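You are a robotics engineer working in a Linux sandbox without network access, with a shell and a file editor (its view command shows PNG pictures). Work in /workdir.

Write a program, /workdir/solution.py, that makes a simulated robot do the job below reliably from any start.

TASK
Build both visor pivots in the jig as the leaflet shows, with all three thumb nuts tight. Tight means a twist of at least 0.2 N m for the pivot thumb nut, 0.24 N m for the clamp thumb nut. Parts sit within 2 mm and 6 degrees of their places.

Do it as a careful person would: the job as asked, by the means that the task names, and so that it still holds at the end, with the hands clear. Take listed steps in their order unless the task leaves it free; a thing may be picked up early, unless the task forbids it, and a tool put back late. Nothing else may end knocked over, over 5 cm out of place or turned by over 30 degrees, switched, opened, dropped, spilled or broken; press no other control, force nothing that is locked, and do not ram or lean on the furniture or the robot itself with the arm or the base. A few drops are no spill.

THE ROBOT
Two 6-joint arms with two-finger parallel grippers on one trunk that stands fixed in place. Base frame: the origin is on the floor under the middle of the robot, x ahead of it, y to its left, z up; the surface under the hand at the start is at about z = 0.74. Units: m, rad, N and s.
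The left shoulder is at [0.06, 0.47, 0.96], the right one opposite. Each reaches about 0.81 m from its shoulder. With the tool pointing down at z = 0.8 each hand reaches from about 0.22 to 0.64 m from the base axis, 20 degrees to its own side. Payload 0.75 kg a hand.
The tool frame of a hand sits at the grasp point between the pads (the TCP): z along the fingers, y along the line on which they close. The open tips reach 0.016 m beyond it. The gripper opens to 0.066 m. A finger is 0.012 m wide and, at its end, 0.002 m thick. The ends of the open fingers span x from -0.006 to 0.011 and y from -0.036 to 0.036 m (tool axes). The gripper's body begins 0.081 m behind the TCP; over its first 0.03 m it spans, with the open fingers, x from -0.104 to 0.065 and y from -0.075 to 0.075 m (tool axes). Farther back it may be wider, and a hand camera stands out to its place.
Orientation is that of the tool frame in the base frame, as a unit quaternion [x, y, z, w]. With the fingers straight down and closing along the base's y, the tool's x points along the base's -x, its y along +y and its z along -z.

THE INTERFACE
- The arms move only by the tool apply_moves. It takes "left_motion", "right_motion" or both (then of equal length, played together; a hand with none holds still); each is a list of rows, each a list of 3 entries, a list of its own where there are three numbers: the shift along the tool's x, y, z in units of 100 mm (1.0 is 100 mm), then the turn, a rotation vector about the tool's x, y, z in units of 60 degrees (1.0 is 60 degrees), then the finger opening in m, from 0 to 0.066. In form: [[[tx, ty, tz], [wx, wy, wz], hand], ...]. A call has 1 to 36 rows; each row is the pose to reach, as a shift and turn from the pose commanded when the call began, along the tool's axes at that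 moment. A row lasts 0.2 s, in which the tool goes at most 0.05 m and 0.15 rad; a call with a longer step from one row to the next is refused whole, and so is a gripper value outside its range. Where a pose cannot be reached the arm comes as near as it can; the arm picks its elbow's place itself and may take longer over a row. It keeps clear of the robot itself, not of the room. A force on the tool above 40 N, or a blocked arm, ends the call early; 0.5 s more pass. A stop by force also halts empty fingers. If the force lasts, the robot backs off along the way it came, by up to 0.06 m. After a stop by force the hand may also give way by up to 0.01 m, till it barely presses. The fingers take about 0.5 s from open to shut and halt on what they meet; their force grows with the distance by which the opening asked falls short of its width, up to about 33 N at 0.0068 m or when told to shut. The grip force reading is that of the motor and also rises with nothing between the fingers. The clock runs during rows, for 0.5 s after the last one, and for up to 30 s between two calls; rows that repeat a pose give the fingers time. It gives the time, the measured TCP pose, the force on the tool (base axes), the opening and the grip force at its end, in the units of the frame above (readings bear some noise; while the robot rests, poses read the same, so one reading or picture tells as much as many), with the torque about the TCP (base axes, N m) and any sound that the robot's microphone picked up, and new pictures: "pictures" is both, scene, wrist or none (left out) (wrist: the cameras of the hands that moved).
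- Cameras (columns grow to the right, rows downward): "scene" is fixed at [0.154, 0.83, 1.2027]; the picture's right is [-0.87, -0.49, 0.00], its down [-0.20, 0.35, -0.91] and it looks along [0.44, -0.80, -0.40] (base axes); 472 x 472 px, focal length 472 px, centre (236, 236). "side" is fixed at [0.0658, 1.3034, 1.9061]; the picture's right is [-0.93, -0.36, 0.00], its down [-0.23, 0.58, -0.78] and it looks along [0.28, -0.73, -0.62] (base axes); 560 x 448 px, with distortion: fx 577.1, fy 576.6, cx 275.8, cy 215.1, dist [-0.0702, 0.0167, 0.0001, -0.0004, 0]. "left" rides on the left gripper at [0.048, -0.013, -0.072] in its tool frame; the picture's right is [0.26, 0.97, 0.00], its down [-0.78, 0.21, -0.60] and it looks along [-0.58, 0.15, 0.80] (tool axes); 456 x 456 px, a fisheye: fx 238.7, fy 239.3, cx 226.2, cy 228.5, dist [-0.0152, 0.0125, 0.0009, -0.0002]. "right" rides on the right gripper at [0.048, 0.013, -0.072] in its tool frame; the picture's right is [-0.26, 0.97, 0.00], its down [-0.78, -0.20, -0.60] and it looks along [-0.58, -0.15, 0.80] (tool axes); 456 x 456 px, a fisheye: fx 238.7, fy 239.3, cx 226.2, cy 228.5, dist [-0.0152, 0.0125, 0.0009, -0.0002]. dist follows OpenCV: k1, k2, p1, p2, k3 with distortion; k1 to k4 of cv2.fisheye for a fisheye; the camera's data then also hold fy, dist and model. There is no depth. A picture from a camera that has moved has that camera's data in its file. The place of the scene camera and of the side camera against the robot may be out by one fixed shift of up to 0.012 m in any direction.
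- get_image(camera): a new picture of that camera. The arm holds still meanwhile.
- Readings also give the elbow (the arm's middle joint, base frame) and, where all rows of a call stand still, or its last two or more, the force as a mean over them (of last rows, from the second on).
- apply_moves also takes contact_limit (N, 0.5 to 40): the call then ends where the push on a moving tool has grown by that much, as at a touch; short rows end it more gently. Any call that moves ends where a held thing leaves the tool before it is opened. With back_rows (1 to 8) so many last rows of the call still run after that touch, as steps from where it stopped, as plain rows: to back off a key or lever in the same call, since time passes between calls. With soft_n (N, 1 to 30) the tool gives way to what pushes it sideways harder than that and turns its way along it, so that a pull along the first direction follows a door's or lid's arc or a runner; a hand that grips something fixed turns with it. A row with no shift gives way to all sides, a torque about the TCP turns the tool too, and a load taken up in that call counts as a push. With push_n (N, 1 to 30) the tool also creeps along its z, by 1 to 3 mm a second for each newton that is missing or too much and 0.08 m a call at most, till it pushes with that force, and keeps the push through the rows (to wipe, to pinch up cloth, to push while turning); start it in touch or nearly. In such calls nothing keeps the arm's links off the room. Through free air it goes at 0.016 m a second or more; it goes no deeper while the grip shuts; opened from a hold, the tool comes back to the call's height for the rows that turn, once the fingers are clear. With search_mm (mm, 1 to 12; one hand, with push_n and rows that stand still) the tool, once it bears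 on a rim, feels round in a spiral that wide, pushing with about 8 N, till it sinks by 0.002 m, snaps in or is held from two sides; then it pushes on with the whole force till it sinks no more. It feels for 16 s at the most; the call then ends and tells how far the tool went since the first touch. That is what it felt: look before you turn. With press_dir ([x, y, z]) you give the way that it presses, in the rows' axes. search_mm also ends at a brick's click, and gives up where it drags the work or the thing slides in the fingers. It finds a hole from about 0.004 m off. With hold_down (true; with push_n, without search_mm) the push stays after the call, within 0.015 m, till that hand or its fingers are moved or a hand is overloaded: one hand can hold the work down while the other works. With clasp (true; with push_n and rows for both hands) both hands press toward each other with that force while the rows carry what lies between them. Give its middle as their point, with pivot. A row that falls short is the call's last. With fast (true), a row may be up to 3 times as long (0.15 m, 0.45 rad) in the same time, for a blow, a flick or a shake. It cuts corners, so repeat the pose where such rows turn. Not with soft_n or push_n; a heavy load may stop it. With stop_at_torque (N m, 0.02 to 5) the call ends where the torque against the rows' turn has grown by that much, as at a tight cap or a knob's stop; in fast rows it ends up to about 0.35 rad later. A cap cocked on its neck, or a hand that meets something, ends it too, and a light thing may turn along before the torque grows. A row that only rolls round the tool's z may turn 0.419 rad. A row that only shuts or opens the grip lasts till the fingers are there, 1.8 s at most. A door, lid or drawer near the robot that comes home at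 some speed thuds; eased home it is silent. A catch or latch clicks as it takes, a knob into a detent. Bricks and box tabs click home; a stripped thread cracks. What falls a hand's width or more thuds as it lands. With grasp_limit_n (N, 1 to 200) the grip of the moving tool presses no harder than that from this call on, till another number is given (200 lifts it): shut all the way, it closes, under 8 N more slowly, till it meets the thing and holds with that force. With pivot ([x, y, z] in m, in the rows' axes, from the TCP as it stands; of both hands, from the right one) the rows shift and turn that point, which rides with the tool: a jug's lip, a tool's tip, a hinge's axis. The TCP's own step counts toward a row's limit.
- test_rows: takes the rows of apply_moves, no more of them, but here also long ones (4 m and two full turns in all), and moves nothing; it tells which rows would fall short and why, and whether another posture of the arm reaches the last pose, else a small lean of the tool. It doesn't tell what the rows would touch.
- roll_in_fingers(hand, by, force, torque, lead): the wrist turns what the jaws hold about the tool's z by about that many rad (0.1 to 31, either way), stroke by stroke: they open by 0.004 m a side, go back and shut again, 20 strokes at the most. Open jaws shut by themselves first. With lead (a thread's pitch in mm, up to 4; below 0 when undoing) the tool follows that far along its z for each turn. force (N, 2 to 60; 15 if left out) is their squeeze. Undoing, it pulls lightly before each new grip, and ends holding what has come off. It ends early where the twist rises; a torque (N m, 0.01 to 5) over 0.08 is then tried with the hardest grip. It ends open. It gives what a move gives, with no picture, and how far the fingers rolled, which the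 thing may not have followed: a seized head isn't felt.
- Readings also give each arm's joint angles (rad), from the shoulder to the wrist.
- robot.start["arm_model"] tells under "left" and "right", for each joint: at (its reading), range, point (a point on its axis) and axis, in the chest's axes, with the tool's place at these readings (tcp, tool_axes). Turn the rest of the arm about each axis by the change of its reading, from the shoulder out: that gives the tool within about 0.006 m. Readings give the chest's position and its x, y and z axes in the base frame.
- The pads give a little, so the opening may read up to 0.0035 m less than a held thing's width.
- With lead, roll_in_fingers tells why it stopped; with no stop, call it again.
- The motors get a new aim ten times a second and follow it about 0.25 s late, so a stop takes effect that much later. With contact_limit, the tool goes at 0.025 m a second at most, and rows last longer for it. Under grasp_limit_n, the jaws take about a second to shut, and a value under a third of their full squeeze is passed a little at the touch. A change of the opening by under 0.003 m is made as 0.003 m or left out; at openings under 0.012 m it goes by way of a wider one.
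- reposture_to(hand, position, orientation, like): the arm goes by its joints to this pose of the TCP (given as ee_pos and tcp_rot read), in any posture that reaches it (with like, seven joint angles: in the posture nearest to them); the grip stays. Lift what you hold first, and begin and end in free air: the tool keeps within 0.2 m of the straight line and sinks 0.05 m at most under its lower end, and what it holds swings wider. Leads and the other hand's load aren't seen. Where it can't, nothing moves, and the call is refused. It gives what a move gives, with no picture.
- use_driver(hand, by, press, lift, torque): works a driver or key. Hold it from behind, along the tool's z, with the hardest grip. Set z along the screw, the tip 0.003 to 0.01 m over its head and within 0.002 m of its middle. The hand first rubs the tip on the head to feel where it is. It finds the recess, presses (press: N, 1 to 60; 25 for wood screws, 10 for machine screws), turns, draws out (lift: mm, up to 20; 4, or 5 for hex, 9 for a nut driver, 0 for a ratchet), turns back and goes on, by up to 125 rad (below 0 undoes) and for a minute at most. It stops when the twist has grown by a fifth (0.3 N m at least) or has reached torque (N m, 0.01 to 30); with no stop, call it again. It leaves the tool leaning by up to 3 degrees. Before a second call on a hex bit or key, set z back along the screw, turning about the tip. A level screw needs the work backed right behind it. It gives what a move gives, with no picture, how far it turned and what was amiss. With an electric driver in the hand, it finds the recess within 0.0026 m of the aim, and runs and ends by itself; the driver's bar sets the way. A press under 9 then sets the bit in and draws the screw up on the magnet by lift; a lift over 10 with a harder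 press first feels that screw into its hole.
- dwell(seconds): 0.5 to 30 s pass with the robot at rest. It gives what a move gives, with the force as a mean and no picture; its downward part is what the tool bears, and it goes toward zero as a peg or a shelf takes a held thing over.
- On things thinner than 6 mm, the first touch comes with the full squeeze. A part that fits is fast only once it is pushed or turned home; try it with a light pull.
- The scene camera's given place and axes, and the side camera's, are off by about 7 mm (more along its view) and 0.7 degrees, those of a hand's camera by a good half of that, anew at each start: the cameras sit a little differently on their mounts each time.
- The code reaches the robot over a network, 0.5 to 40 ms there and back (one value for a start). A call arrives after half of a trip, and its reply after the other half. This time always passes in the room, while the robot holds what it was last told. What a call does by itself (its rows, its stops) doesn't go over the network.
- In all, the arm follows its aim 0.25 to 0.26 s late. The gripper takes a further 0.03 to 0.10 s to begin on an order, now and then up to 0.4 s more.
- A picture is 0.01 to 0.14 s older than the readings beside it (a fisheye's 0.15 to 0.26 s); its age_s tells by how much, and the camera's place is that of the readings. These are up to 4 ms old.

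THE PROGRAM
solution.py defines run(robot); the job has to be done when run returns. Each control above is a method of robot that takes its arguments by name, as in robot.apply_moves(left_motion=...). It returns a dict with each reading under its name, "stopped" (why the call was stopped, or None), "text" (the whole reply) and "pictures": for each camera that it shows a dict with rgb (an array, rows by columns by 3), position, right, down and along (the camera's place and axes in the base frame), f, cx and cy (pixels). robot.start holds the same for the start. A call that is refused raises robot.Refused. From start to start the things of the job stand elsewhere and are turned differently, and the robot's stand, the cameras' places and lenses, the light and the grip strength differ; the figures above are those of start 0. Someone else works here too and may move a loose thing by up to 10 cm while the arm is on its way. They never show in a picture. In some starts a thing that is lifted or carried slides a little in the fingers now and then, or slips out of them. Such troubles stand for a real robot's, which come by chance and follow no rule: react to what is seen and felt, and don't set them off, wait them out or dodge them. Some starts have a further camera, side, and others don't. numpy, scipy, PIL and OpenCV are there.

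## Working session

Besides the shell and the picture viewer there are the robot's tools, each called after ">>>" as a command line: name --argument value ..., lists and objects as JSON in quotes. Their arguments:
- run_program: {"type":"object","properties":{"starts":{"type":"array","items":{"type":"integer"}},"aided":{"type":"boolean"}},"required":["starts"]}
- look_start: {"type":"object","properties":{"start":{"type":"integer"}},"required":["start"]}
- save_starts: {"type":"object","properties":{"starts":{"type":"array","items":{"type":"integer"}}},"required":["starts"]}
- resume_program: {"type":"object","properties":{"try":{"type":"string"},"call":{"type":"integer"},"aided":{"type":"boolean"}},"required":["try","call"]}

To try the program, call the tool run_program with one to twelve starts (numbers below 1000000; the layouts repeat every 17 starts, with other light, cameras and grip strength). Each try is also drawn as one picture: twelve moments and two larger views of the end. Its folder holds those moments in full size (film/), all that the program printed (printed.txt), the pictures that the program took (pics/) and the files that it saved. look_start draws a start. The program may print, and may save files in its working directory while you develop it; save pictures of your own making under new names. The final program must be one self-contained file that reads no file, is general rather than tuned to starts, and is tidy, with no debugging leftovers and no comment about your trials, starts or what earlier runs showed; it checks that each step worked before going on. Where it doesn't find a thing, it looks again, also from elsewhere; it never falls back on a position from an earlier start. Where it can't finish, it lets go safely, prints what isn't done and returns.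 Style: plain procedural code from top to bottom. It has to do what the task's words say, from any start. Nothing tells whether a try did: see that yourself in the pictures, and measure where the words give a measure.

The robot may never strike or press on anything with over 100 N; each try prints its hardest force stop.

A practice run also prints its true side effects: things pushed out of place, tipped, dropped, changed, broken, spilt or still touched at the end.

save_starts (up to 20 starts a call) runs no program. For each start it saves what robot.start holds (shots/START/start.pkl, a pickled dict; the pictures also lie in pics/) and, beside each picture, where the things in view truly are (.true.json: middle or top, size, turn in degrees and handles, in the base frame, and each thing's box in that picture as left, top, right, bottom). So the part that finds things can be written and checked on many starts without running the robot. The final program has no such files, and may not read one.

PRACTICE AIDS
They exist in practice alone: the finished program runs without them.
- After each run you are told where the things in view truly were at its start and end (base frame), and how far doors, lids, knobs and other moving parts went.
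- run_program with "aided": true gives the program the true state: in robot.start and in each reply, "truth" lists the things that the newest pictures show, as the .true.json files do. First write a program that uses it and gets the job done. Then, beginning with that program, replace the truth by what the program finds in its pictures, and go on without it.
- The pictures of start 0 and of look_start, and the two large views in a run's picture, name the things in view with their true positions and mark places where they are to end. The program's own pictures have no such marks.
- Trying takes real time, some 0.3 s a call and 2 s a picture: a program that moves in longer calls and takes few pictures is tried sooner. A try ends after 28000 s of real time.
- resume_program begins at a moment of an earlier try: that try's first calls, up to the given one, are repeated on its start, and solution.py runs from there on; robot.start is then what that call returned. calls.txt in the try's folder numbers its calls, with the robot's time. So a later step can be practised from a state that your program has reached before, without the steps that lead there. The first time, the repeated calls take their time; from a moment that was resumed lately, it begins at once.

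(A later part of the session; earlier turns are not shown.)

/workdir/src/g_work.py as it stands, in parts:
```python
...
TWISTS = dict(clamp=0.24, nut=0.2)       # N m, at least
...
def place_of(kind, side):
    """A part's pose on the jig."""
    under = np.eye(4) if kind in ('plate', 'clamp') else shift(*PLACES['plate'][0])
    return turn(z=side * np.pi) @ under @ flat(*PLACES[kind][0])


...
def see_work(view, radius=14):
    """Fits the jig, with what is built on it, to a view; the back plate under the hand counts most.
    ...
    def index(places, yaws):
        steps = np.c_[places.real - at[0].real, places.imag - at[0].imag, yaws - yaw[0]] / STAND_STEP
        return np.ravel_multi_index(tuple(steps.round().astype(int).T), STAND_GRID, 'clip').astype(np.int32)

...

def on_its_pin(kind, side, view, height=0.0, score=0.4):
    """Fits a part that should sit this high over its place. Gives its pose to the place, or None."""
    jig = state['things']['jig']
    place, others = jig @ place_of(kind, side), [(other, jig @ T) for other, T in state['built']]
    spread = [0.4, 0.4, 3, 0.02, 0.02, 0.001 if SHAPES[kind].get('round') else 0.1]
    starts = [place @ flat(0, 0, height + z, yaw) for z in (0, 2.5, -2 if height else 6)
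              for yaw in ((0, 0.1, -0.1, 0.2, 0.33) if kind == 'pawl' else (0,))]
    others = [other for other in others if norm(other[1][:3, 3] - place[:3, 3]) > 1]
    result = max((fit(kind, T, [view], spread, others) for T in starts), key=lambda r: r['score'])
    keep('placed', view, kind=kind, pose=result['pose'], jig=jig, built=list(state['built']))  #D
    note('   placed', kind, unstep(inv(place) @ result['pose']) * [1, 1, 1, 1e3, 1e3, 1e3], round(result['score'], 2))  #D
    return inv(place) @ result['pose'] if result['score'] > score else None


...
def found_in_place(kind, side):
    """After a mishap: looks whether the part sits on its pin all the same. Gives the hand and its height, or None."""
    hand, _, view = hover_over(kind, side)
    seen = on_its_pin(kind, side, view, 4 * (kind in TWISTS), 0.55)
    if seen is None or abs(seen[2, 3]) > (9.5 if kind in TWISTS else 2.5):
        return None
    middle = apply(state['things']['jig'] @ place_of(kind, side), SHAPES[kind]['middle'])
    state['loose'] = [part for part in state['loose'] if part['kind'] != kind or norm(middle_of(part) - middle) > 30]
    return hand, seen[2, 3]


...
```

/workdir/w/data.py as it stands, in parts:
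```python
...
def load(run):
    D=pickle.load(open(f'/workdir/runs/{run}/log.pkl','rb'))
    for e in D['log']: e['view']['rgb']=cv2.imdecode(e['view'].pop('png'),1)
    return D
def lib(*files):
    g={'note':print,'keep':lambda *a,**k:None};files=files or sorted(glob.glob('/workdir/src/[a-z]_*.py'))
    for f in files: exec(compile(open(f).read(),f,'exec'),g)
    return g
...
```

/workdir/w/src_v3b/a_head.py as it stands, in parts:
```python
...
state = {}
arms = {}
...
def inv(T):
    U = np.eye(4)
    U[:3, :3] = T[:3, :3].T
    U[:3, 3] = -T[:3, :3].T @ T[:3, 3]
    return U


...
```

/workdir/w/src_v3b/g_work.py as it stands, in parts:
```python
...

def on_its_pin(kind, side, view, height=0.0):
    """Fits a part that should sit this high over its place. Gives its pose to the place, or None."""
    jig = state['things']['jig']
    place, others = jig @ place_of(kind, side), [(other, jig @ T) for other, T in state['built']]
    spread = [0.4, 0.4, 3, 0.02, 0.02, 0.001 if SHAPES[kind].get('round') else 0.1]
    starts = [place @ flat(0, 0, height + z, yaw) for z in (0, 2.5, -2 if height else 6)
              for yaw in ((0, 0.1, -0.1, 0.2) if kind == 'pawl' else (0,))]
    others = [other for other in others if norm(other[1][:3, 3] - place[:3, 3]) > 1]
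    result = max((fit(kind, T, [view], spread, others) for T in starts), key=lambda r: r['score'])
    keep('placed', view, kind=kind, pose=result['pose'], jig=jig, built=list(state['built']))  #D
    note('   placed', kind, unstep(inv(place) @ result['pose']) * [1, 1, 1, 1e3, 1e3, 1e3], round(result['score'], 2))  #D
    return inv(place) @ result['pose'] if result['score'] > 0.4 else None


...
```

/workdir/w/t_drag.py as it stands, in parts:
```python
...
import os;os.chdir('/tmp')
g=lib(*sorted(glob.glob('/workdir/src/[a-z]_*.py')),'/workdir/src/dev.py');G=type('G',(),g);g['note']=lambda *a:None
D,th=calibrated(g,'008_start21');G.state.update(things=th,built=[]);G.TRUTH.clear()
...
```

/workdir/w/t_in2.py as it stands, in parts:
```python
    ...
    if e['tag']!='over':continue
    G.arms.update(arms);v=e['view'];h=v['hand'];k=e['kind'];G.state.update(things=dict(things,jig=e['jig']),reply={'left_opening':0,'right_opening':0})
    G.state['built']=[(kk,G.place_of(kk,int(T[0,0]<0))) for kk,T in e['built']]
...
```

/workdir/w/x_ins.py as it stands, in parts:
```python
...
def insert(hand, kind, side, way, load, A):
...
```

```bash
cd /workdir; export OMP_NUM_THREADS=1 OPENBLAS_NUM_THREADS=1; cat > w/t_abs.py <<'EOF'
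import sys,time;sys.path.insert(0,'w')
from data import *
import os;os.chdir('/tmp')
g=lib(*sorted(glob.glob('/workdir/src/[a-z]_*.py')),'/workdir/src/dev.py');G=type('G',(),g);last=[None]
def nt(*a): last[0]=a
g['note']=nt;g['keep']=lambda *a,**k:None
K=list(G.PLACES);res={}
for r in sys.argv[1:]:
    D=load(r);G.arms.update(D['arms']);G.state.update(D['state']);G.state['reply']={'left_opening':0,'right_opening':0};seen=set()
    for e in D['log']:
        if e['tag']!='placed' or e['view']['gap']<60 or e['call'] in seen:continue
        seen.add(e['call']);v=e['view'];k=e['kind'];G.arms[v['hand']]['holds']=None
        side=int((G.inv(e['jig'])@e['pose'])[0,3]<-10)
        B=[(b,G.place_of(b,int(T[0,3]<-10))) for b,T in e['built']]
        if k=='pawl' and any(b=='pawl' and (T[0,3]<0)==side for b,T in B):continue
        G.state['built']=B+[(k,G.place_of(k,side))];G.state['things']['jig']=e['jig'];G.see_work(v);w=last[0][-2]
        G.on_its_pin(k,side,v);res.setdefault(k+' there',[]).append(last[0][-1]);res.setdefault('work '+k,[]).append(w)
        if k!='nut':
            n=K[K.index(k)+1];G.on_its_pin(n,0 if n=='clamp' else side,v,4*(n in G.TWISTS));res.setdefault(n+' absent',[]).append(last[0][-1])
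for k in sorted(res):print(k,*res[k])
EOF
python w/t_abs.py $(ls runs | grep ^017_)
```

```text
buffer absent 0.37 0.27 0.23 0.34 0.29
buffer there 0.68 0.86 0.72
catch absent 0.18 0.26 0.3
catch there 0.76 0.74
clamp absent 0.11 0.11 0.15 0.17 0.15 0.14 0.08 0.23 0.13 0.18 0.12 0.19
clamp there 0.72 0.71 0.78
cover absent 0.23 0.25
cover there 0.82 0.85
nut absent 0.22 0.24
nut there 0.61 0.73
pawl absent 0.37 0.45 0.45
pawl there 0.82 0.84 0.74 0.73 0.81
plate there 0.82 0.84 0.83 0.88 0.85 0.81 0.8 0.82 0.77 0.84 0.82 0.85
wheel absent 0.36 0.22
wheel there 0.59 0.57
work buffer 0.69 0.77 0.61
work catch 0.72 0.73
work clamp 0.73 0.68 0.73
work cover 0.68 0.71
work nut 0.7 0.66
work pawl 0.76 0.73 0.73 0.67 0.73
work plate 0.72 0.77 0.78 0.86 0.8 0.76 0.76 0.79 0.68 0.8 0.74 0.8
work wheel 0.7 0.7
```

```bash
cd /workdir; python - <<'EOF'
p='src/g_work.py'; s=open(p).read()
s=s.replace("height=0.0, score=0.4):","height=0.0):").replace("if result['score'] > score else None","if result['score'] > (0.55 if kind in ('pawl', 'buffer') else 0.44) else None").replace("4 * (kind in TWISTS), 0.55)","4 * (kind in TWISTS))")
open(p,'w').write(s)
EOF
python build.py dev; python w/lint.py; cp -r src w/src_v4
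```

```text
2003 lines
unused: ['BRASS', 'time', 'true_parts']
long lines [1968, 1983, 1985, 1988, 1992, 2000, 2003]
```

>>> run_program --starts '[51,55,41,42,43,44,45,48,54,57,50,52]' --aided true

```text
start 51: the program ran to its end; ended at 2377 s after 1184 calls; force stops 4, the hardest at 40 N; side effects: none; picture: runs/018_start51/film.png
truly, at the start (base frame, m): pivot jig middle [0.505, -0.012, 0.761], turned -24.0 degrees; back plate middle [0.421, 0.226, 0.766], turned 151.0 degrees; ratchet wheel middle [0.538, 0.171, 0.749], turned 94.0 degrees; pawl middle [0.606, 0.204, 0.752], turned -171.0 degrees; buffer middle [0.353, 0.33, 0.744], turned -162.0 degrees; release catch middle [0.475, 0.405, 0.756], turned -106.0 degrees; pivot cover middle [0.591, 0.415, 0.752], turned 154.0 degrees; back plate middle [0.415, -0.255, 0.766], turned -88.0 degrees; ratchet wheel middle [0.508, -0.212, 0.752], turned 160.0 degrees; pawl middle [0.623, -0.327, 0.75], turned -1.0 degrees; buffer middle [0.428, -0.169, 0.744], turned 65.0 degrees; release catch middle [0.342, -0.415, 0.748], turned 85.0 degrees; pivot cover middle [0.601, -0.22, 0.752], turned -154.0 degrees; pivot thumb nut middle [0.574, 0.302, 0.753], turned 87.0 degrees; pivot thumb nut middle [0.541, -0.316, 0.753], turned 155.0 degrees; clamp thumb nut middle [0.453, -0.396, 0.756], turned -89.0 degrees
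truly, at the end (base frame, m): pivot jig middle [0.403, -0.026, 0.761], turned -54.0 degrees; back plate middle [0.367, 0.024, 0.778], turned 126.0 degrees; ratchet wheel middle [0.372, 0.017, 0.772], turned -10.0 degrees; pawl middle [0.34, 0.036, 0.772], turned 128.0 degrees; buffer middle [0.352, 0.042, 0.772], turned 82.0 degrees; release catch middle [0.356, 0.067, 0.775], turned 126.0 degrees; pivot cover middle [0.362, 0.032, 0.781], turned 126.0 degrees; back plate middle [0.44, -0.077, 0.778], turned -55.0 degrees; ratchet wheel middle [0.435, -0.07, 0.772], turned -102.0 degrees; pawl middle [0.468, -0.088, 0.772], turned -57.0 degrees; release catch middle [0.451, -0.12, 0.775], turned -55.0 degrees; pivot cover middle [0.446, -0.085, 0.781], turned -56.0 degrees; pivot thumb nut middle [0.372, 0.017, 0.79], turned 158.0 degrees; pivot thumb nut middle [0.435, -0.07, 0.79], turned -106.0 degrees; clamp thumb nut middle [0.403, -0.026, 0.775], turned -95.0 degrees; cream parts board middle [0.488, -0.304, 0.744], turned -90.0 degrees
Mishap: the buffer does not sit in its place
Mishap: the buffer does not sit in its place
Mishap: the buffer does not sit in its place
Mishap: the cover does not go onto its pin
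Both pivots are built and all three nuts are tight.

start 55: the program ran to its end; ended at 2191 s after 1100 calls; force stops 27, the hardest at 42 N; side effects: none; picture: runs/018_start55/film.png
truly, at the start (base frame, m): pivot jig middle [0.507, 0.035, 0.761], turned -13.0 degrees; back plate middle [0.425, 0.263, 0.766], turned 90.0 degrees; ratchet wheel middle [0.505, 0.213, 0.752], turned 88.0 degrees; pawl middle [0.607, 0.313, 0.752], turned 130.0 degrees; buffer middle [0.417, 0.4, 0.752], turned 76.0 degrees; release catch middle [0.367, 0.364, 0.753], turned -126.0 degrees; pivot cover middle [0.616, 0.176, 0.751], turned 69.0 degrees; back plate middle [0.36, -0.275, 0.766], turned 113.0 degrees; ratchet wheel middle [0.499, -0.31, 0.752], turned 157.0 degrees; pawl middle [0.433, -0.212, 0.752], turned -5.0 degrees; buffer middle [0.408, -0.436, 0.744], turned 69.0 degrees; release catch middle [0.474, -0.411, 0.756], turned 175.0 degrees; pivot cover middle [0.565, -0.23, 0.752], turned -85.0 degrees; pivot thumb nut middle [0.543, 0.381, 0.753], turned -74.0 degrees; pivot thumb nut middle [0.446, -0.31, 0.753], turned -172.0 degrees; clamp thumb nut middle [0.55, -0.39, 0.756], turned -87.0 degrees
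truly, at the end (base frame, m): pivot jig middle [0.397, -0.04, 0.761], turned -79.0 degrees; back plate middle [0.385, 0.021, 0.778], turned 101.0 degrees; ratchet wheel middle [0.386, 0.013, 0.772], turned 39.0 degrees; pawl middle [0.364, 0.043, 0.772], turned 100.0 degrees; buffer middle [0.378, 0.044, 0.772], turned 117.0 degrees; release catch middle [0.392, 0.065, 0.775], turned 102.0 degrees; pivot cover middle [0.383, 0.03, 0.781], turned 101.0 degrees; back plate middle [0.408, -0.101, 0.778], turned -79.0 degrees; ratchet wheel middle [0.406, -0.094, 0.772], turned -118.0 degrees; pawl middle [0.429, -0.124, 0.772], turned -81.0 degrees; buffer middle [0.415, -0.124, 0.772], turned 142.0 degrees; release catch middle [0.4, -0.145, 0.775], turned -79.0 degrees; pivot cover middle [0.41, -0.112, 0.781], turned -79.0 degrees; pivot thumb nut middle [0.386, 0.013, 0.79], turned -120.0 degrees; pivot thumb nut middle [0.406, -0.094, 0.79], turned -145.0 degrees; clamp thumb nut middle [0.397, -0.04, 0.775], turned -55.0 degrees
Mishap: the jig does not come within reach
Mishap: the jig does not come within reach
Both pivots are built and all three nuts are tight.

start 41: the program ran to its end; ended at 2381 s after 1243 calls; force stops 18, the hardest at 42 N; side effects: none; picture: runs/018_start41/film.png
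truly, at the start (base frame, m): pivot jig middle [0.464, 0.109, 0.761], turned 149.0 degrees; back plate middle [0.439, 0.474, 0.766], turned -121.0 degrees; ratchet wheel middle [0.565, 0.457, 0.752], turned -79.0 degrees; pawl middle [0.293, 0.242, 0.744], turned 122.0 degrees; buffer middle [0.346, 0.482, 0.752], turned -116.0 degrees; release catch middle [0.585, 0.341, 0.754], turned 6.0 degrees; pivot cover middle [0.557, 0.288, 0.752], turned 178.0 degrees; back plate middle [0.316, -0.227, 0.766], turned -89.0 degrees; ratchet wheel middle [0.381, -0.251, 0.752], turned -1.0 degrees; pawl middle [0.392, -0.298, 0.752], turned 147.0 degrees; buffer middle [0.306, -0.342, 0.744], turned 126.0 degrees; release catch middle [0.434, -0.358, 0.756], turned 103.0 degrees; pivot cover middle [0.542, -0.213, 0.752], turned 145.0 degrees; pivot thumb nut middle [0.399, 0.387, 0.753], turned 78.0 degrees; pivot thumb nut middle [0.463, -0.178, 0.753], turned 92.0 degrees; clamp thumb nut middle [0.588, -0.335, 0.751], turned 34.0 degrees
truly, at the end (base frame, m): pivot jig middle [0.364, 0.049, 0.761], turned -159.0 degrees; back plate middle [0.422, 0.07, 0.778], turned 20.0 degrees; ratchet wheel middle [0.414, 0.067, 0.772], turned -57.0 degrees; pawl middle [0.44, 0.095, 0.772], turned 18.0 degrees; release catch middle [0.527, 0.36, 0.776], turned -90.0 degrees; pivot cover middle [0.431, 0.073, 0.781], turned 20.0 degrees; back plate middle [0.305, 0.027, 0.778], turned -160.0 degrees; ratchet wheel middle [0.313, 0.029, 0.772], turned -11.0 degrees; pawl middle [0.287, 0.003, 0.772], turned -161.0 degrees; buffer middle [0.284, 0.017, 0.772], turned -120.0 degrees; release catch middle [0.261, 0.027, 0.775], turned -159.0 degrees; pivot cover middle [0.296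, 0.023, 0.781], turned -160.0 degrees; pivot thumb nut middle [0.414, 0.068, 0.79], turned -16.0 degrees; pivot thumb nut middle [0.313, 0.03, 0.79], turned 98.0 degrees; clamp thumb nut middle [0.364, 0.049, 0.775], turned -76.0 degrees; grey parts board middle [0.45, 0.368, 0.744], turned -92.0 degrees
Mishap: the jig does not come within reach
Mishap: the catch is not where it seemed to be
Mishap: the catch is not where it seemed to be
Mishap: the catch is not where it seemed to be
Mishap: the catch is not where it seemed to be
Both pivots are built and all three nuts are tight.

start 42: the program ran to its end; ended at 1638 s after 852 calls; force stops 2, the hardest at 40 N; side effects: none; picture: runs/018_start42/film.png
truly, at the start (base frame, m): pivot jig middle [0.51, 0.0, 0.761], turned -90.0 degrees; back plate middle [0.382, 0.187, 0.766], turned 170.0 degrees; ratchet wheel middle [0.577, 0.286, 0.752], turned -143.0 degrees; pawl middle [0.35, 0.343, 0.748], turned -68.0 degrees; buffer middle [0.637, 0.355, 0.744], turned -24.0 degrees; release catch middle [0.532, 0.383, 0.756], turned 88.0 degrees; pivot cover middle [0.625, 0.183, 0.75], turned 98.0 degrees; back plate middle [0.397, -0.219, 0.766], turned 83.0 degrees; ratchet wheel middle [0.497, -0.217, 0.752], turned -121.0 degrees; pawl middle [0.554, -0.29, 0.752], turned -21.0 degrees; buffer middle [0.454, -0.419, 0.752], turned 163.0 degrees; release catch middle [0.419, -0.361, 0.756], turned 49.0 degrees; pivot cover middle [0.577, -0.213, 0.752], turned 94.0 degrees; pivot thumb nut middle [0.472, 0.384, 0.753], turned 3.0 degrees; pivot thumb nut middle [0.551, -0.348, 0.753], turned -90.0 degrees; clamp thumb nut middle [0.622, -0.366, 0.748], turned -55.0 degrees
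truly, at the end (base frame, m): pivot jig middle [0.399, -0.023, 0.761], turned -86.0 degrees; back plate middle [0.394, 0.039, 0.778], turned 94.0 degrees; ratchet wheel middle [0.395, 0.031, 0.772], turned 144.0 degrees; pawl middle [0.377, 0.064, 0.772], turned 95.0 degrees; release catch middle [0.407, 0.082, 0.775], turned 94.0 degrees; pivot cover middle [0.394, 0.049, 0.781], turned 94.0 degrees; back plate middle [0.403, -0.085, 0.778], turned -86.0 degrees; ratchet wheel middle [0.403, -0.076, 0.772], turned -57.0 degrees; pawl middle [0.421, -0.109, 0.772], turned -87.0 degrees; buffer middle [0.407, -0.108, 0.772], turned 167.0 degrees; release catch middle [0.39, -0.127, 0.775], turned -85.0 degrees; pivot cover middle [0.404, -0.094, 0.781], turned -86.0 degrees; pivot thumb nut middle [0.395, 0.031, 0.79], turned -29.0 degrees; pivot thumb nut middle [0.403, -0.077, 0.79], turned -74.0 degrees; clamp thumb nut middle [0.399, -0.023, 0.775], turned -50.0 degrees; cream parts board middle [0.471, -0.307, 0.744], turned -90.0 degrees
Mishap: the clamp is not on its stud
Mishap: the nut is not where it seemed to be
Both pivots are built and all three nuts are tight.

start 43: the program ran to its end; ended at 2060 s after 1065 calls; force stops 0; side effects: none; picture: runs/018_start43/film.png
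truly, at the start (base frame, m): pivot jig middle [0.46, 0.118, 0.761], turned -126.0 degrees; back plate middle [0.453, 0.325, 0.766], turned -166.0 degrees; ratchet wheel middle [0.49, 0.521, 0.752], turned 121.0 degrees; pawl middle [0.315, 0.294, 0.752], turned -18.0 degrees; buffer middle [0.304, 0.328, 0.744], turned -81.0 degrees; release catch middle [0.303, 0.442, 0.754], turned -154.0 degrees; pivot cover middle [0.583, 0.403, 0.749], turned -91.0 degrees; back plate middle [0.345, -0.116, 0.766], turned 156.0 degrees; ratchet wheel middle [0.383, -0.217, 0.752], turned 156.0 degrees; pawl middle [0.465, -0.237, 0.752], turned 46.0 degrees; buffer middle [0.476, -0.34, 0.744], turned 121.0 degrees; release catch middle [0.298, -0.208, 0.748], turned 89.0 degrees; pivot cover middle [0.534, -0.135, 0.752], turned 90.0 degrees; pivot thumb nut middle [0.311, 0.37, 0.752], turned 122.0 degrees; pivot thumb nut middle [0.537, -0.222, 0.753], turned -17.0 degrees; clamp thumb nut middle [0.433, -0.344, 0.748], turned 104.0 degrees
truly, at the end (base frame, m): pivot jig middle [0.458, 0.118, 0.761], turned -127.0 degrees; back plate middle [0.495, 0.168, 0.778], turned 53.0 degrees; ratchet wheel middle [0.49, 0.162, 0.772], turned -21.0 degrees; pawl middle [0.498, 0.198, 0.772], turned 52.0 degrees; buffer middle [0.508, 0.188, 0.772], turned -103.0 degrees; release catch middle [0.533, 0.192, 0.775], turned 53.0 degrees; pivot cover middle [0.5, 0.176, 0.781], turned 52.0 degrees; back plate middle [0.421, 0.068, 0.778], turned -126.0 degrees; ratchet wheel middle [0.426, 0.075, 0.772], turned 16.0 degrees; pawl middle [0.417, 0.039, 0.772], turned -121.0 degrees; buffer middle [0.408, 0.048, 0.772], turned 127.0 degrees; release catch middle [0.383, 0.044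, 0.775], turned -126.0 degrees; pivot cover middle [0.415, 0.061, 0.781], turned -127.0 degrees; pivot thumb nut middle [0.49, 0.162, 0.79], turned -28.0 degrees; pivot thumb nut middle [0.426, 0.075, 0.79], turned 25.0 degrees; clamp thumb nut middle [0.458, 0.118, 0.775], turned 99.0 degrees
Mishap: the wheel is not where it seemed to be
Mishap: the nut does not sit in its place
Mishap: the nut does not sit in its place
Mishap: the nut does not sit in its place
Both pivots are built and all three nuts are tight.

start 44: the program ran to its end; ended at 1950 s after 972 calls; force stops 2, the hardest at 40 N; side effects: none; picture: runs/018_start44/film.png
truly, at the start (base frame, m): pivot jig middle [0.42, 0.074, 0.761], turned 176.0 degrees; back plate middle [0.342, 0.511, 0.766], turned -54.0 degrees; ratchet wheel middle [0.589, 0.46, 0.744], turned 20.0 degrees; pawl middle [0.334, 0.324, 0.746], turned 167.0 degrees; buffer middle [0.358, 0.37, 0.752], turned 128.0 degrees; release catch middle [0.457, 0.582, 0.756], turned -132.0 degrees; pivot cover middle [0.479, 0.328, 0.75], turned -145.0 degrees; back plate middle [0.386, -0.082, 0.766], turned 84.0 degrees; ratchet wheel middle [0.449, -0.077, 0.752], turned -91.0 degrees; pawl middle [0.376, -0.195, 0.752], turned 101.0 degrees; buffer middle [0.543, -0.272, 0.752], turned 2.0 degrees; release catch middle [0.309, -0.293, 0.752], turned 47.0 degrees; pivot cover middle [0.557, -0.191, 0.752], turned -159.0 degrees; pivot thumb nut middle [0.57, 0.562, 0.745], turned -154.0 degrees; pivot thumb nut middle [0.312, -0.19, 0.751], turned 168.0 degrees; clamp thumb nut middle [0.557, -0.025, 0.753], turned -101.0 degrees
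truly, at the end (base frame, m): pivot jig middle [0.381, 0.119, 0.761], turned 172.0 degrees; back plate middle [0.319, 0.127, 0.778], turned 172.0 degrees; ratchet wheel middle [0.327, 0.126, 0.772], turned 11.0 degrees; pawl middle [0.469, 0.124, 0.772], turned -8.0 degrees; buffer middle [0.295, 0.128, 0.772], turned 44.0 degrees; release catch middle [0.28, 0.148, 0.775], turned 174.0 degrees; pivot cover middle [0.309, 0.129, 0.781], turned 173.0 degrees; back plate middle [0.442, 0.111, 0.778], turned -8.0 degrees; ratchet wheel middle [0.434, 0.112, 0.772], turned 172.0 degrees; pawl middle [0.291, 0.115, 0.772], turned 171.0 degrees; buffer middle [0.466, 0.11, 0.772], turned -36.0 degrees; release catch middle [0.482, 0.09, 0.775], turned -7.0 degrees; pivot cover middle [0.452, 0.11, 0.781], turned -8.0 degrees; pivot thumb nut middle [0.327, 0.126, 0.79], turned -114.0 degrees; pivot thumb nut middle [0.312, -0.191, 0.751], turned 166.0 degrees; clamp thumb nut middle [0.381, 0.119, 0.775], turned 159.0 degrees
Mishap: the left arm is stopped on its way
Mishap: the buffer does not sit in its place
Mishap: the right arm is stopped on its way
Mishap: the right arm is stopped on its way
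Mishap: the right arm is stopped on its way
Mishap: the right arm is stopped on its way
Not done: nut 2

start 45: the program ran to its end; ended at 2464 s after 1488 calls; force stops 0; side effects: none; picture: runs/018_start45/film.png
truly, at the start (base frame, m): pivot jig middle [0.513, 0.084, 0.761], turned -163.0 degrees; back plate middle [0.381, 0.355, 0.766], turned -106.0 degrees; ratchet wheel middle [0.611, 0.544, 0.752], turned -41.0 degrees; pawl middle [0.342, 0.504, 0.744], turned 92.0 degrees; buffer middle [0.528, 0.526, 0.752], turned 96.0 degrees; release catch middle [0.489, 0.401, 0.756], turned 30.0 degrees; pivot cover middle [0.596, 0.45, 0.752], turned 168.0 degrees; back plate middle [0.379, -0.083, 0.766], turned -126.0 degrees; ratchet wheel middle [0.474, -0.073, 0.752], turned -124.0 degrees; pawl middle [0.469, -0.168, 0.752], turned 166.0 degrees; buffer middle [0.538, -0.028, 0.744], turned -79.0 degrees; release catch middle [0.375, -0.222, 0.756], turned 115.0 degrees; pivot cover middle [0.562, -0.106, 0.752], turned -91.0 degrees; pivot thumb nut middle [0.522, 0.574, 0.753], turned 86.0 degrees; pivot thumb nut middle [0.563, -0.196, 0.753], turned -89.0 degrees; clamp thumb nut middle [0.528, -0.257, 0.756], turned -106.0 degrees
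truly, at the end (base frame, m): pivot jig middle [0.421, 0.167, 0.761], turned -178.0 degrees; back plate middle [0.483, 0.169, 0.778], turned 1.0 degrees; ratchet wheel middle [0.475, 0.169, 0.772], turned -41.0 degrees; pawl middle [0.509, 0.185, 0.772], turned -1.0 degrees; buffer middle [0.507, 0.171, 0.772], turned 15.0 degrees; release catch middle [0.317, 0.18, 0.775], turned -178.0 degrees; pivot cover middle [0.492, 0.169, 0.781], turned 1.0 degrees; back plate middle [0.359, 0.165, 0.778], turned -178.0 degrees; ratchet wheel middle [0.367, 0.166, 0.772], turned -33.0 degrees; pawl middle [0.334, 0.149, 0.772], turned -179.0 degrees; buffer middle [0.335, 0.163, 0.772], turned -81.0 degrees; release catch middle [0.525, 0.154, 0.775], turned 1.0 degrees; pivot cover middle [0.349, 0.165, 0.781], turned -179.0 degrees; pivot thumb nut middle [0.475, 0.169, 0.79], turned 14.0 degrees; pivot thumb nut middle [0.367, 0.166, 0.79], turned 69.0 degrees; clamp thumb nut middle [0.421, 0.167, 0.775], turned 37.0 degrees
Mishap: the buffer is not where it seemed to be
Mishap: the nut does not sit in its place
Mishap: the nut does not sit in its place
Mishap: the nut does not sit in its place
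Mishap: the nut does not sit in its place
Mishap: the nut does not sit in its place
Not done: nut 2

start 48: the program ran to its end; ended at 1687 s after 861 calls; force stops 0; side effects: none; picture: runs/018_start48/film.png
truly, at the start (base frame, m): pivot jig middle [0.473, 0.122, 0.761], turned 119.0 degrees; back plate middle [0.356, 0.385, 0.766], turned -135.0 degrees; ratchet wheel middle [0.427, 0.505, 0.752], turned -177.0 degrees; pawl middle [0.586, 0.518, 0.744], turned 3.0 degrees; buffer middle [0.414, 0.603, 0.744], turned 157.0 degrees; release catch middle [0.487, 0.322, 0.748], turned -174.0 degrees; pivot cover middle [0.52, 0.405, 0.752], turned 88.0 degrees; back plate middle [0.397, -0.161, 0.766], turned -166.0 degrees; ratchet wheel middle [0.423, -0.083, 0.752], turned -91.0 degrees; pawl middle [0.566, -0.192, 0.744], turned -87.0 degrees; buffer middle [0.519, -0.241, 0.752], turned 87.0 degrees; release catch middle [0.304, -0.251, 0.756], turned 37.0 degrees; pivot cover middle [0.497, -0.109, 0.752], turned -93.0 degrees; pivot thumb nut middle [0.587, 0.469, 0.745], turned -147.0 degrees; pivot thumb nut middle [0.496, -0.199, 0.753], turned -91.0 degrees; clamp thumb nut middle [0.475, -0.287, 0.753], turned -65.0 degrees
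truly, at the end (base frame, m): pivot jig middle [0.406, 0.176, 0.761], turned 120.0 degrees; back plate middle [0.375, 0.229, 0.778], turned 120.0 degrees; ratchet wheel middle [0.379, 0.222, 0.772], turned 122.0 degrees; pawl middle [0.348, 0.244, 0.772], turned 119.0 degrees; release catch middle [0.367, 0.273, 0.775], turned 122.0 degrees; pivot cover middle [0.37, 0.238, 0.781], turned 120.0 degrees; back plate middle [0.437, 0.122, 0.778], turned -60.0 degrees; ratchet wheel middle [0.433, 0.129, 0.772], turned 120.0 degrees; pawl middle [0.465, 0.108, 0.772], turned -62.0 degrees; buffer middle [0.45, 0.102, 0.772], turned 160.0 degrees; release catch middle [0.444, 0.078, 0.775], turned -61.0 degrees; pivot cover middle [0.442, 0.113, 0.781], turned -61.0 degrees; pivot thumb nut middle [0.379, 0.223, 0.79], turned 137.0 degrees; pivot thumb nut middle [0.433, 0.129, 0.79], turned -74.0 degrees; clamp thumb nut middle [0.406, 0.176, 0.775], turned 103.0 degrees; grey parts board middle [0.44, 0.455, 0.744], turned -90.0 degrees
Both pivots are built and all three nuts are tight.

start 54: the program ran to its end; ended at 1782 s after 948 calls; force stops 1, the hardest at 59 N; side effects: none; picture: runs/018_start54/film.png
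truly, at the start (base frame, m): pivot jig middle [0.546, -0.005, 0.761], turned 0.0 degrees; back plate middle [0.349, 0.329, 0.766], turned 98.0 degrees; ratchet wheel middle [0.428, 0.265, 0.752], turned 92.0 degrees; pawl middle [0.331, 0.456, 0.752], turned 121.0 degrees; buffer middle [0.465, 0.459, 0.752], turned 54.0 degrees; release catch middle [0.403, 0.465, 0.755], turned 32.0 degrees; pivot cover middle [0.539, 0.284, 0.752], turned 56.0 degrees; back plate middle [0.338, -0.173, 0.766], turned 142.0 degrees; ratchet wheel middle [0.495, -0.186, 0.752], turned -99.0 degrees; pawl middle [0.578, -0.287, 0.749], turned 66.0 degrees; buffer middle [0.419, -0.326, 0.752], turned -177.0 degrees; release catch middle [0.3, -0.378, 0.748], turned 123.0 degrees; pivot cover middle [0.489, -0.286, 0.752], turned 43.0 degrees; pivot thumb nut middle [0.435, 0.222, 0.753], turned -5.0 degrees; pivot thumb nut middle [0.383, -0.287, 0.753], turned 174.0 degrees; clamp thumb nut middle [0.485, -0.127, 0.753], turned -16.0 degrees
truly, at the end (base frame, m): pivot jig middle [0.403, 0.141, 0.761], turned -13.0 degrees; back plate middle [0.342, 0.156, 0.778], turned 167.0 degrees; ratchet wheel middle [0.35, 0.153, 0.772], turned 108.0 degrees; pawl middle [0.313, 0.145, 0.772], turned 166.0 degrees; buffer middle [0.318, 0.159, 0.772], turned -48.0 degrees; release catch middle [0.305, 0.181, 0.775], turned 167.0 degrees; pivot cover middle [0.332, 0.158, 0.781], turned 167.0 degrees; back plate middle [0.463, 0.127, 0.778], turned -13.0 degrees; ratchet wheel middle [0.455, 0.129, 0.772], turned 121.0 degrees; pawl middle [0.492, 0.137, 0.772], turned -16.0 degrees; buffer middle [0.486, 0.123, 0.772], turned 140.0 degrees; release catch middle [0.5, 0.101, 0.775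], turned -14.0 degrees; pivot cover middle [0.473, 0.124, 0.781], turned -14.0 degrees; pivot thumb nut middle [0.35, 0.154, 0.79], turned -81.0 degrees; pivot thumb nut middle [0.455, 0.128, 0.79], turned 1.0 degrees; clamp thumb nut middle [0.403, 0.141, 0.775], turned -160.0 degrees
Mishap: the buffer does not sit in its place
Mishap: the nut does not sit in its place
Both pivots are built and all three nuts are tight.

start 57: the program ran to its end; ended at 1949 s after 989 calls; force stops 0; side effects: none; picture: runs/018_start57/film.png
truly, at the start (base frame, m): pivot jig middle [0.46, 0.05, 0.761], turned -90.0 degrees; back plate middle [0.418, 0.337, 0.766], turned 176.0 degrees; ratchet wheel middle [0.522, 0.462, 0.752], turned 76.0 degrees; pawl middle [0.311, 0.24, 0.749], turned -1.0 degrees; buffer middle [0.397, 0.45, 0.752], turned 11.0 degrees; release catch middle [0.567, 0.378, 0.755], turned -20.0 degrees; pivot cover middle [0.546, 0.255, 0.752], turned 76.0 degrees; back plate middle [0.365, -0.205, 0.766], turned -88.0 degrees; ratchet wheel middle [0.445, -0.18, 0.752], turned -90.0 degrees; pawl middle [0.446, -0.257, 0.752], turned -94.0 degrees; buffer middle [0.37, -0.116, 0.744], turned -137.0 degrees; release catch middle [0.391, -0.298, 0.756], turned -49.0 degrees; pivot cover middle [0.514, -0.173, 0.752], turned 79.0 degrees; pivot thumb nut middle [0.422, 0.216, 0.75], turned -42.0 degrees; pivot thumb nut middle [0.52, -0.295, 0.753], turned -90.0 degrees; clamp thumb nut middle [0.459, -0.322, 0.756], turned -33.0 degrees
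truly, at the end (base frame, m): pivot jig middle [0.406, 0.031, 0.761], turned -94.0 degrees; back plate middle [0.41, 0.093, 0.778], turned 85.0 degrees; ratchet wheel middle [0.41, 0.085, 0.772], turned -20.0 degrees; pawl middle [0.397, 0.12, 0.772], turned 88.0 degrees; buffer middle [0.41, 0.117, 0.772], turned 7.0 degrees; release catch middle [0.43, 0.133, 0.775], turned 83.0 degrees; pivot cover middle [0.411, 0.103, 0.781], turned 85.0 degrees; back plate middle [0.401, -0.031, 0.778], turned -94.0 degrees; ratchet wheel middle [0.402, -0.023, 0.772], turned -34.0 degrees; pawl middle [0.414, -0.058, 0.772], turned -88.0 degrees; buffer middle [0.402, -0.055, 0.772], turned -150.0 degrees; release catch middle [0.383, -0.072, 0.775], turned -92.0 degrees; pivot cover middle [0.401, -0.041, 0.781], turned -94.0 degrees; pivot thumb nut middle [0.409, 0.085, 0.79], turned -53.0 degrees; pivot thumb nut middle [0.402, -0.023, 0.79], turned -47.0 degrees; clamp thumb nut middle [0.406, 0.031, 0.775], turned 7.0 degrees
Mishap: the cover does not go onto its pin
Mishap: the nut does not sit in its place
Mishap: there is no way to take the nut
Both pivots are built and all three nuts are tight.

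start 50: the program ran to its end; ended at 1686 s after 893 calls; force stops 4, the hardest at 40 N; side effects: none; picture: runs/018_start50/film.png
truly, at the start (base frame, m): pivot jig middle [0.46, 0.05, 0.761], turned -90.0 degrees; back plate middle [0.34, 0.279, 0.766], turned -103.0 degrees; ratchet wheel middle [0.485, 0.471, 0.752], turned 36.0 degrees; pawl middle [0.42, 0.28, 0.752], turned -65.0 degrees; buffer middle [0.432, 0.216, 0.744], turned 36.0 degrees; release catch middle [0.343, 0.465, 0.756], turned -102.0 degrees; pivot cover middle [0.542, 0.315, 0.752], turned 60.0 degrees; back plate middle [0.333, -0.176, 0.766], turned 122.0 degrees; ratchet wheel middle [0.445, -0.18, 0.752], turned -90.0 degrees; pawl middle [0.365, -0.27, 0.752], turned -89.0 degrees; buffer middle [0.477, -0.387, 0.744], turned 29.0 degrees; release catch middle [0.367, -0.33, 0.756], turned 0.0 degrees; pivot cover middle [0.571, -0.3, 0.751], turned -79.0 degrees; pivot thumb nut middle [0.462, 0.374, 0.753], turned 96.0 degrees; pivot thumb nut middle [0.401, -0.284, 0.753], turned 177.0 degrees; clamp thumb nut middle [0.32, -0.387, 0.752], turned -19.0 degrees
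truly, at the end (base frame, m): pivot jig middle [0.399, 0.024, 0.761], turned -92.0 degrees; back plate middle [0.401, 0.086, 0.778], turned 88.0 degrees; ratchet wheel middle [0.401, 0.078, 0.772], turned -51.0 degrees; pawl middle [0.386, 0.113, 0.772], turned 92.0 degrees; buffer middle [0.4, 0.11, 0.772], turned 111.0 degrees; release catch middle [0.418, 0.128, 0.775], turned 88.0 degrees; pivot cover middle [0.401, 0.096, 0.781], turned 88.0 degrees; back plate middle [0.397, -0.038, 0.778], turned -92.0 degrees; ratchet wheel middle [0.398, -0.029, 0.772], turned -33.0 degrees; pawl middle [0.412, -0.064, 0.772], turned -92.0 degrees; release catch middle [0.379, -0.079, 0.775], turned -93.0 degrees; pivot cover middle [0.397, -0.048, 0.781], turned -93.0 degrees; pivot thumb nut middle [0.401, 0.078, 0.79], turned 57.0 degrees; pivot thumb nut middle [0.398, -0.03, 0.79], turned 160.0 degrees; clamp thumb nut middle [0.399, 0.024, 0.775], turned -44.0 degrees; grey parts board middle [0.44, 0.355, 0.744], turned -90.0 degrees
Mishap: the cover does not go onto its pin
Both pivots are built and all three nuts are tight.

start 52: the program ran to its end; ended at 1589 s after 839 calls; force stops 1, the hardest at 40 N; side effects: none; picture: runs/018_start52/film.png
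truly, at the start (base frame, m): pivot jig middle [0.476, -0.048, 0.761], turned 134.0 degrees; back plate middle [0.371, 0.209, 0.766], turned 89.0 degrees; ratchet wheel middle [0.295, 0.154, 0.744], turned 95.0 degrees; pawl middle [0.455, 0.374, 0.752], turned -73.0 degrees; buffer middle [0.293, 0.338, 0.744], turned 39.0 degrees; release catch middle [0.496, 0.191, 0.756], turned 96.0 degrees; pivot cover middle [0.586, 0.36, 0.75], turned -83.0 degrees; back plate middle [0.354, -0.375, 0.766], turned 42.0 degrees; ratchet wheel middle [0.325, -0.274, 0.752], turned -3.0 degrees; pawl middle [0.441, -0.355, 0.752], turned -95.0 degrees; buffer middle [0.552, -0.422, 0.752], turned -33.0 degrees; release catch middle [0.304, -0.215, 0.748], turned -103.0 degrees; pivot cover middle [0.516, -0.304, 0.752], turned -93.0 degrees; pivot thumb nut middle [0.583, 0.126, 0.745], turned 44.0 degrees; pivot thumb nut middle [0.374, -0.288, 0.753], turned -162.0 degrees; clamp thumb nut middle [0.471, -0.426, 0.756], turned 46.0 degrees
truly, at the end (base frame, m): pivot jig middle [0.401, -0.05, 0.761], turned 129.0 degrees; back plate middle [0.362, -0.002, 0.778], turned 128.0 degrees; ratchet wheel middle [0.367, -0.009, 0.772], turned 73.0 degrees; pawl middle [0.333, 0.008, 0.772], turned 127.0 degrees; release catch middle [0.348, 0.04, 0.775], turned 129.0 degrees; pivot cover middle [0.355, 0.005, 0.781], turned 128.0 degrees; back plate middle [0.439, -0.099, 0.778], turned -51.0 degrees; ratchet wheel middle [0.434, -0.092, 0.772], turned 107.0 degrees; pawl middle [0.468, -0.109, 0.772], turned -51.0 degrees; buffer middle [0.456, -0.116, 0.772], turned 9.0 degrees; release catch middle [0.453, -0.141, 0.775], turned -49.0 degrees; pivot cover middle [0.445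, -0.107, 0.781], turned -51.0 degrees; pivot thumb nut middle [0.367, -0.009, 0.79], turned 6.0 degrees; pivot thumb nut middle [0.434, -0.093, 0.79], turned 145.0 degrees; clamp thumb nut middle [0.401, -0.05, 0.775], turned 69.0 degrees; cream parts board middle [0.435, -0.352, 0.744], turned -91.0 degrees
Mishap: the wheel is not where it seemed to be
Both pivots are built and all three nuts are tight.
```

```bash
cd /workdir
for s in 41 42 43 44 45 48 50 51 52 54 55 57; do echo "== $s: $(grep -c peck runs/018_start$s/dbg.txt) taps, $(grep -c poise runs/018_start$s/dbg.txt) poises"; grep MISHAP runs/018_start$s/dbg.txt | cut -c1-90; done
```

```text
== 41: 26 taps, 90 poises
[162 356s] MISHAP the jig does not come within reach
[592 1179s] MISHAP the catch is not where it seemed to be
[622 1261s] MISHAP the catch is not where it seemed to be
[654 1346s] MISHAP the catch is not where it seemed to be
[725 1506s] MISHAP the catch is not where it seemed to be
== 42: 24 taps, 81 poises
[224 474s] MISHAP the clamp is not on its stud
[614 1213s] MISHAP the nut is not where it seemed to be
== 43: 23 taps, 103 poises
[511 994s] MISHAP the wheel is not where it seemed to be
[798 1558s] MISHAP the nut does not sit in its place
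[847 1651s] MISHAP the nut does not sit in its place
[895 1740s] MISHAP the nut does not sit in its place
== 44: 23 taps, 55 poises
[261 536s] MISHAP the left arm is stopped on its way
[373 750s] MISHAP the buffer does not sit in its place
[823 1621s] MISHAP the right arm is stopped on its way
[859 1710s] MISHAP the right arm is stopped on its way
[931 1852s] MISHAP the right arm is stopped on its way
[967 1940s] MISHAP the right arm is stopped on its way
== 45: 22 taps, 100 poises
[319 641s] MISHAP the buffer is not where it seemed to be
[820 1560s] MISHAP the nut does not sit in its place
[1175 2043s] MISHAP the nut does not sit in its place
[1280 2178s] MISHAP the nut does not sit in its place
[1382 2317s] MISHAP the nut does not sit in its place
[1487 2460s] MISHAP the nut does not sit in its place
== 48: 25 taps, 88 poises
== 50: 39 taps, 128 poises
[600 1146s] MISHAP the cover does not go onto its pin
== 51: 37 taps, 126 poises
[428 863s] MISHAP the buffer does not sit in its place
[455 929s] MISHAP the buffer does not sit in its place
[481 993s] MISHAP the buffer does not sit in its place
[861 1747s] MISHAP the cover does not go onto its pin
== 52: 28 taps, 115 poises
[441 857s] MISHAP the wheel is not where it seemed to be
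== 54: 25 taps, 77 poises
[368 736s] MISHAP the buffer does not sit in its place
[894 1684s] MISHAP the nut does not sit in its place
== 55: 27 taps, 81 poises
[147 344s] MISHAP the jig does not come within reach
[267 608s] MISHAP the jig does not come within reach
== 57: 39 taps, 108 poises
[574 1113s] MISHAP the cover does not go onto its pin
[789 1522s] MISHAP the nut does not sit in its place
[850 1652s] MISHAP there is no way to take the nut
```

```bash
cd /workdir; python w/dbg.py 018_start41 540 760 'next|again|arrive|risen|poise|sunk' | grep -v "found \(pawl\|buffer\|wheel\|nut\|cover\|clamp\|plate\)" | cut -c1-200
```

```text
541 p8.0 aim[0 0] miss[0 -0.1 -4.3] tilt[-16 -19] Fz2.8 {i .7} {w .66}
542 home [0 -0.3 -0.5 -15.9 -19.5 -1565.4] F [-0.9 -1.5 4.4]
546 placed buffer [0 0.2 1.3 -5.8 1.2 0] 0.8 {w[0 -1.1 -1.2 | -2 0 5] .77}
546 TRUE buffer 0 [0.1 0.7 0 0 0 37] 0
546 1084s ===== ('buffer', 1)
548 placed pawl [0 0.3 0.5 7.6 -1.5 -6.7] 0.78 {w[1.1 -0.8 0.3 | 2 -2 -3] .77}
548 TRUE pawl 1 [0.4 0.4 0 0 0 -0.3] 0
550 1098s examine buffer [339.4 484.8 748 0 0] [745.6 2.1] True 0.82
553 take left buffer [0.2 -0.2 0 0 0 -0] 0.87
559 hover [-0.6 0.2 17 -0.6 -4.9 -1572.9] {i .81} {i .64} {w .63}
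564 p8.0 aim[0 0] miss[-0.4 1.2 -6] tilt[12 20] Fz2.4 {i .69} {w .64}
565 home [-0.4 1.1 2 11.7 19.7 -1567.1] F [-2.4 1.3 5.8]
569 placed buffer [-0.1 0.3 1.1 -5.8 -5.1 0] 0.76 {w .73}
569 TRUE buffer 1 [0.1 0.7 0 0 0 155] 0
569 1126s ===== ('catch', 1)
573 1140s examine catch [559.4 341.6 764.1 138.6 169.6] [756.1 169.6] False 0.73
573 1140s lay aside left catch grip [6.9 0 -6.2 180 135] to [518.5 359.6 790 -90 45.8]
577 take left catch [-10.3 0.5 1.5 0 -0.1 -5.9] 0.44
590 1174s examine catch [521 361 761.2 -108.2 175.5] [777.5 175.5] False 0.3 {i[1.2 1.5 0.1 | -0 -17 12] .52}
592 1179s examine catch [508.3 355.4 754.6 28.9 89.9] [764.9 89.9] False 0.39
592 1179s MISHAP the catch is not where it seemed to be
613 jig at [362.5 50 740 -159.5 0]
613 found catch [430 -360 752] 0.75 {w[2.6 0.1 1.4 | 0 -1 6] .72}
613 found catch [537.5 377.5 752] 0.4
613 1223s ===== ('catch', 1)
616 placed catch [0 0.1 -1.4 -0.1 2.3 4.8] 0.28 {w .72}
619 1249s examine catch [527.5 362.8 754.2 60.3 87.9] [729.7 87.9] False 0.26
622 1261s examine catch [519.6 362.6 754.9 65.8 92.4] [730.2 92.4] False 0.33
622 1261s MISHAP the catch is not where it seemed to be
645 jig at [365 50 740 -159.6 0]
645 found catch [430 -358.8 752] 0.75 {w[4.7 -1.1 1.5 | 0 -1 12] .72}
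645 found catch [537.5 377.5 752] 0.24
645 1307s ===== ('catch', 1)
648 placed catch [-0.1 0.1 -0.7 -3.5 -0.5 -10.9] 0.27 {w[1.1 -0.4 -1.5 | 0 -0 -11] .73}
651 1334s examine catch [528.3 363.3 758.7 68.8 95.9] [728.7 95.9] False 0.26
654 1346s examine catch [525.7 380 755.1 -115.2 94.5] [719.4 94.5] False 0.29
654 1346s MISHAP the catch is not where it seemed to be
677 jig at [362.5 50 740 -159.6 0]
677 found catch [430 -358.8 752] 0.76 {w[2.4 -0.1 1 | 0 -1 10] .73}
677 found catch [541.2 -458.8 752] 0.24
677 1392s ===== ('catch', 1)
680 placed catch [0.1 -0.2 -1.4 1.4 3.9 17.6] 0.31 {w[1.7 -1.3 -1 | 0 -0 -10] .74}
683 1418s examine catch [434.2 -376.1 748 103 0] [747.8 1] True 0.88
683 1418s lay aside right catch grip [13.9 0 19.9 0 15] to [270.7 116.3 760.9 60 15]
686 take right catch [1.5 -0.6 0 -0.1 -0.1 -4] 0.77
696 1447s examine catch [261.8 104 740 61.9 0] [739.9 1.2] True 0.8 {i .77}
699 take left catch [-0.6 -0.6 0 -0.2 -0.1 3.9] 0.7
708 hover [-1.3 1.6 16 2 18.5 -3.7] {i .68} {i[0.5 0.1 1.1 | -3 15 -2] .73} {w[-1.2 1.5 0.7 | 1 1 8] .66}
712 p8.0 aim[0 0] miss[0.8 0.3 -4.1] tilt[6 2] Fz3.4 {i .72} {w[1.5 0.1 -0.1 | 0 0 0] .58}
713 home [1 0.2 0.8 8.9 2 -3.6] F [-10 10.7 5.4]
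717 placed catch [-0.2 -0.5 0.3 -9.4 -0.2 3.5] 0.72 {w[-1.1 -0.6 0.4 | -1 -8 -4] .72}
717 TRUE catch 1 [0 0.5 0 0 0 -0] 0
717 1477s ===== ('catch', 0)
722 1494s examine catch [557 -459.1 747.3 -129.3 93.9] [732.6 93.9] False 0.39
725 1506s examine catch [528.2 -472.2 751.7 55.3 100.1] [756.7 100.1] False 0.35
725 1506s MISHAP the catch is not where it seemed to be
749 jig at [362.5 50 740 -159.3 0]
749 found catch [487.5 81.2 772] 0.49 {w[2.3 0 1.6 | 0 1 1] .73}
749 1556s ===== ('catch', 0)
750 placed catch [-0.1 -0.2 7.7 4.3 -3.8 34.9] 0.29 {w[1 1.2 -2.9 | 0 -0 -9] .75}
755 1584s examine catch [442.8 63.8 767.3 20.5 0] [767.5 0.7] True 0.79
755 1584s lay aside left catch grip [20 -4 19.3 -90 0] to [510.7 131.6 760.3 30 0]
759 take left catch [0.9 -0.4 0 -0.1 0 3.8] 0.73
```

```bash
cd /workdir; export OMP_NUM_THREADS=1; python w/dbg.py 018_start41 760 800 'next|again|arrive|risen|poise|sunk' | cut -c1-200; grep -n "TRUE catch" runs/018_start41/dbg.txt; cat w/t_crop.py; python w/t_crop.py 400 40 018_start41 572 573 577 579 589 590 591 592
```

```text
769 1617s examine catch [515.7 113.3 740 119.7 0] [739 2.2] True 0.78 {i .75}
772 take left catch [-0.1 -0.9 0 -0.1 0.1 10] 0.69
778 hover [1.4 0 13.1 -4.5 -18.1 -14.1] {i[-0.3 -0.5 0.4 | 1 38 5] .75} {i .74} {w[0.6 -1.5 2.7 | -0 -4 11] .75}
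782 p8.0 aim[0 0] miss[-0.5 1.2 0.7] tilt[-1 -2] Fz8.8 {i .76} {w .73}
785 p8.0 aim[0 0] miss[-0.1 -0.9 -3] tilt[-8 10] Fz2.2 {i .74} {w .77}
786 home [-0.2 -0.9 0.6 -9.2 9.6 -6] F [-1 2.5 8.6]
790 placed catch [-0.1 -0.4 0.8 -11.5 -0.4 0.9] 0.77 {w .68}
790 TRUE catch 0 [0 0.5 0 0 0 0] 0
790 1653s ===== ('wheel', 0)
791 placed pawl [0.4 0.3 0.4 -1.5 9.5 -1.1] 0.78 {w[0.2 -0.1 -1.5 | -1 -1 -3] .66}
791 TRUE pawl 0 [0.7 1.6 0 0 0 0.7] 0
794 1664s examine wheel [376.8 -250.1 748 -120 0] [747.5 1.5] True 0.66
797 take right wheel [0.1 0.9 0 0 0 0] 0.6
529:[717 1477s] TRUE catch 1 [-0.   0.5  0.   0.   0.  -0. ] 0
580:[790 1653s] TRUE catch 0 [-0.   0.5  0.   0.   0.   0. ] 0
"""t_crop.py RUN size pad calls...   (RUN may be changed inline)"""
import sys,time;sys.path.insert(0,'w')
from data import *
g=lib();G=type('G',(),g);g['note']=lambda *a:None
size=int(sys.argv[1]);pad=int(sys.argv[2]);out=[]
for a in sys.argv[3:]:
    if '_' in a: D=load(a);G.arms.update(D['arms']);G.state.update(D['state']);continue
    raw=a.endswith('r');a=a.rstrip('r')
    for e in [e for e in D['log'] if str(e['call'])==a][:1]:
        v=e['view'];items=[]
        if 'held' in e: items.append((e['kind'],G.view_tool(v)@e['held']))
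        if 'pose' in e: items.append((e['kind'],e['pose']))
        if 'jig' in e: items+=[(k,e['jig']@T) for k,T in e['built'][::-1]]+[('jig',e['jig'])]
        im=draw(g,v,items,size=size,pad=pad,crop=bool(items),dots=not raw);cv2.putText(im,'%s %d'%(e['tag'],e['call']),(4,14),0,.5,(0,255,255));out.append(im)
mont(out[:24],'/workdir/w/a.png',max(1,1600//size))
```

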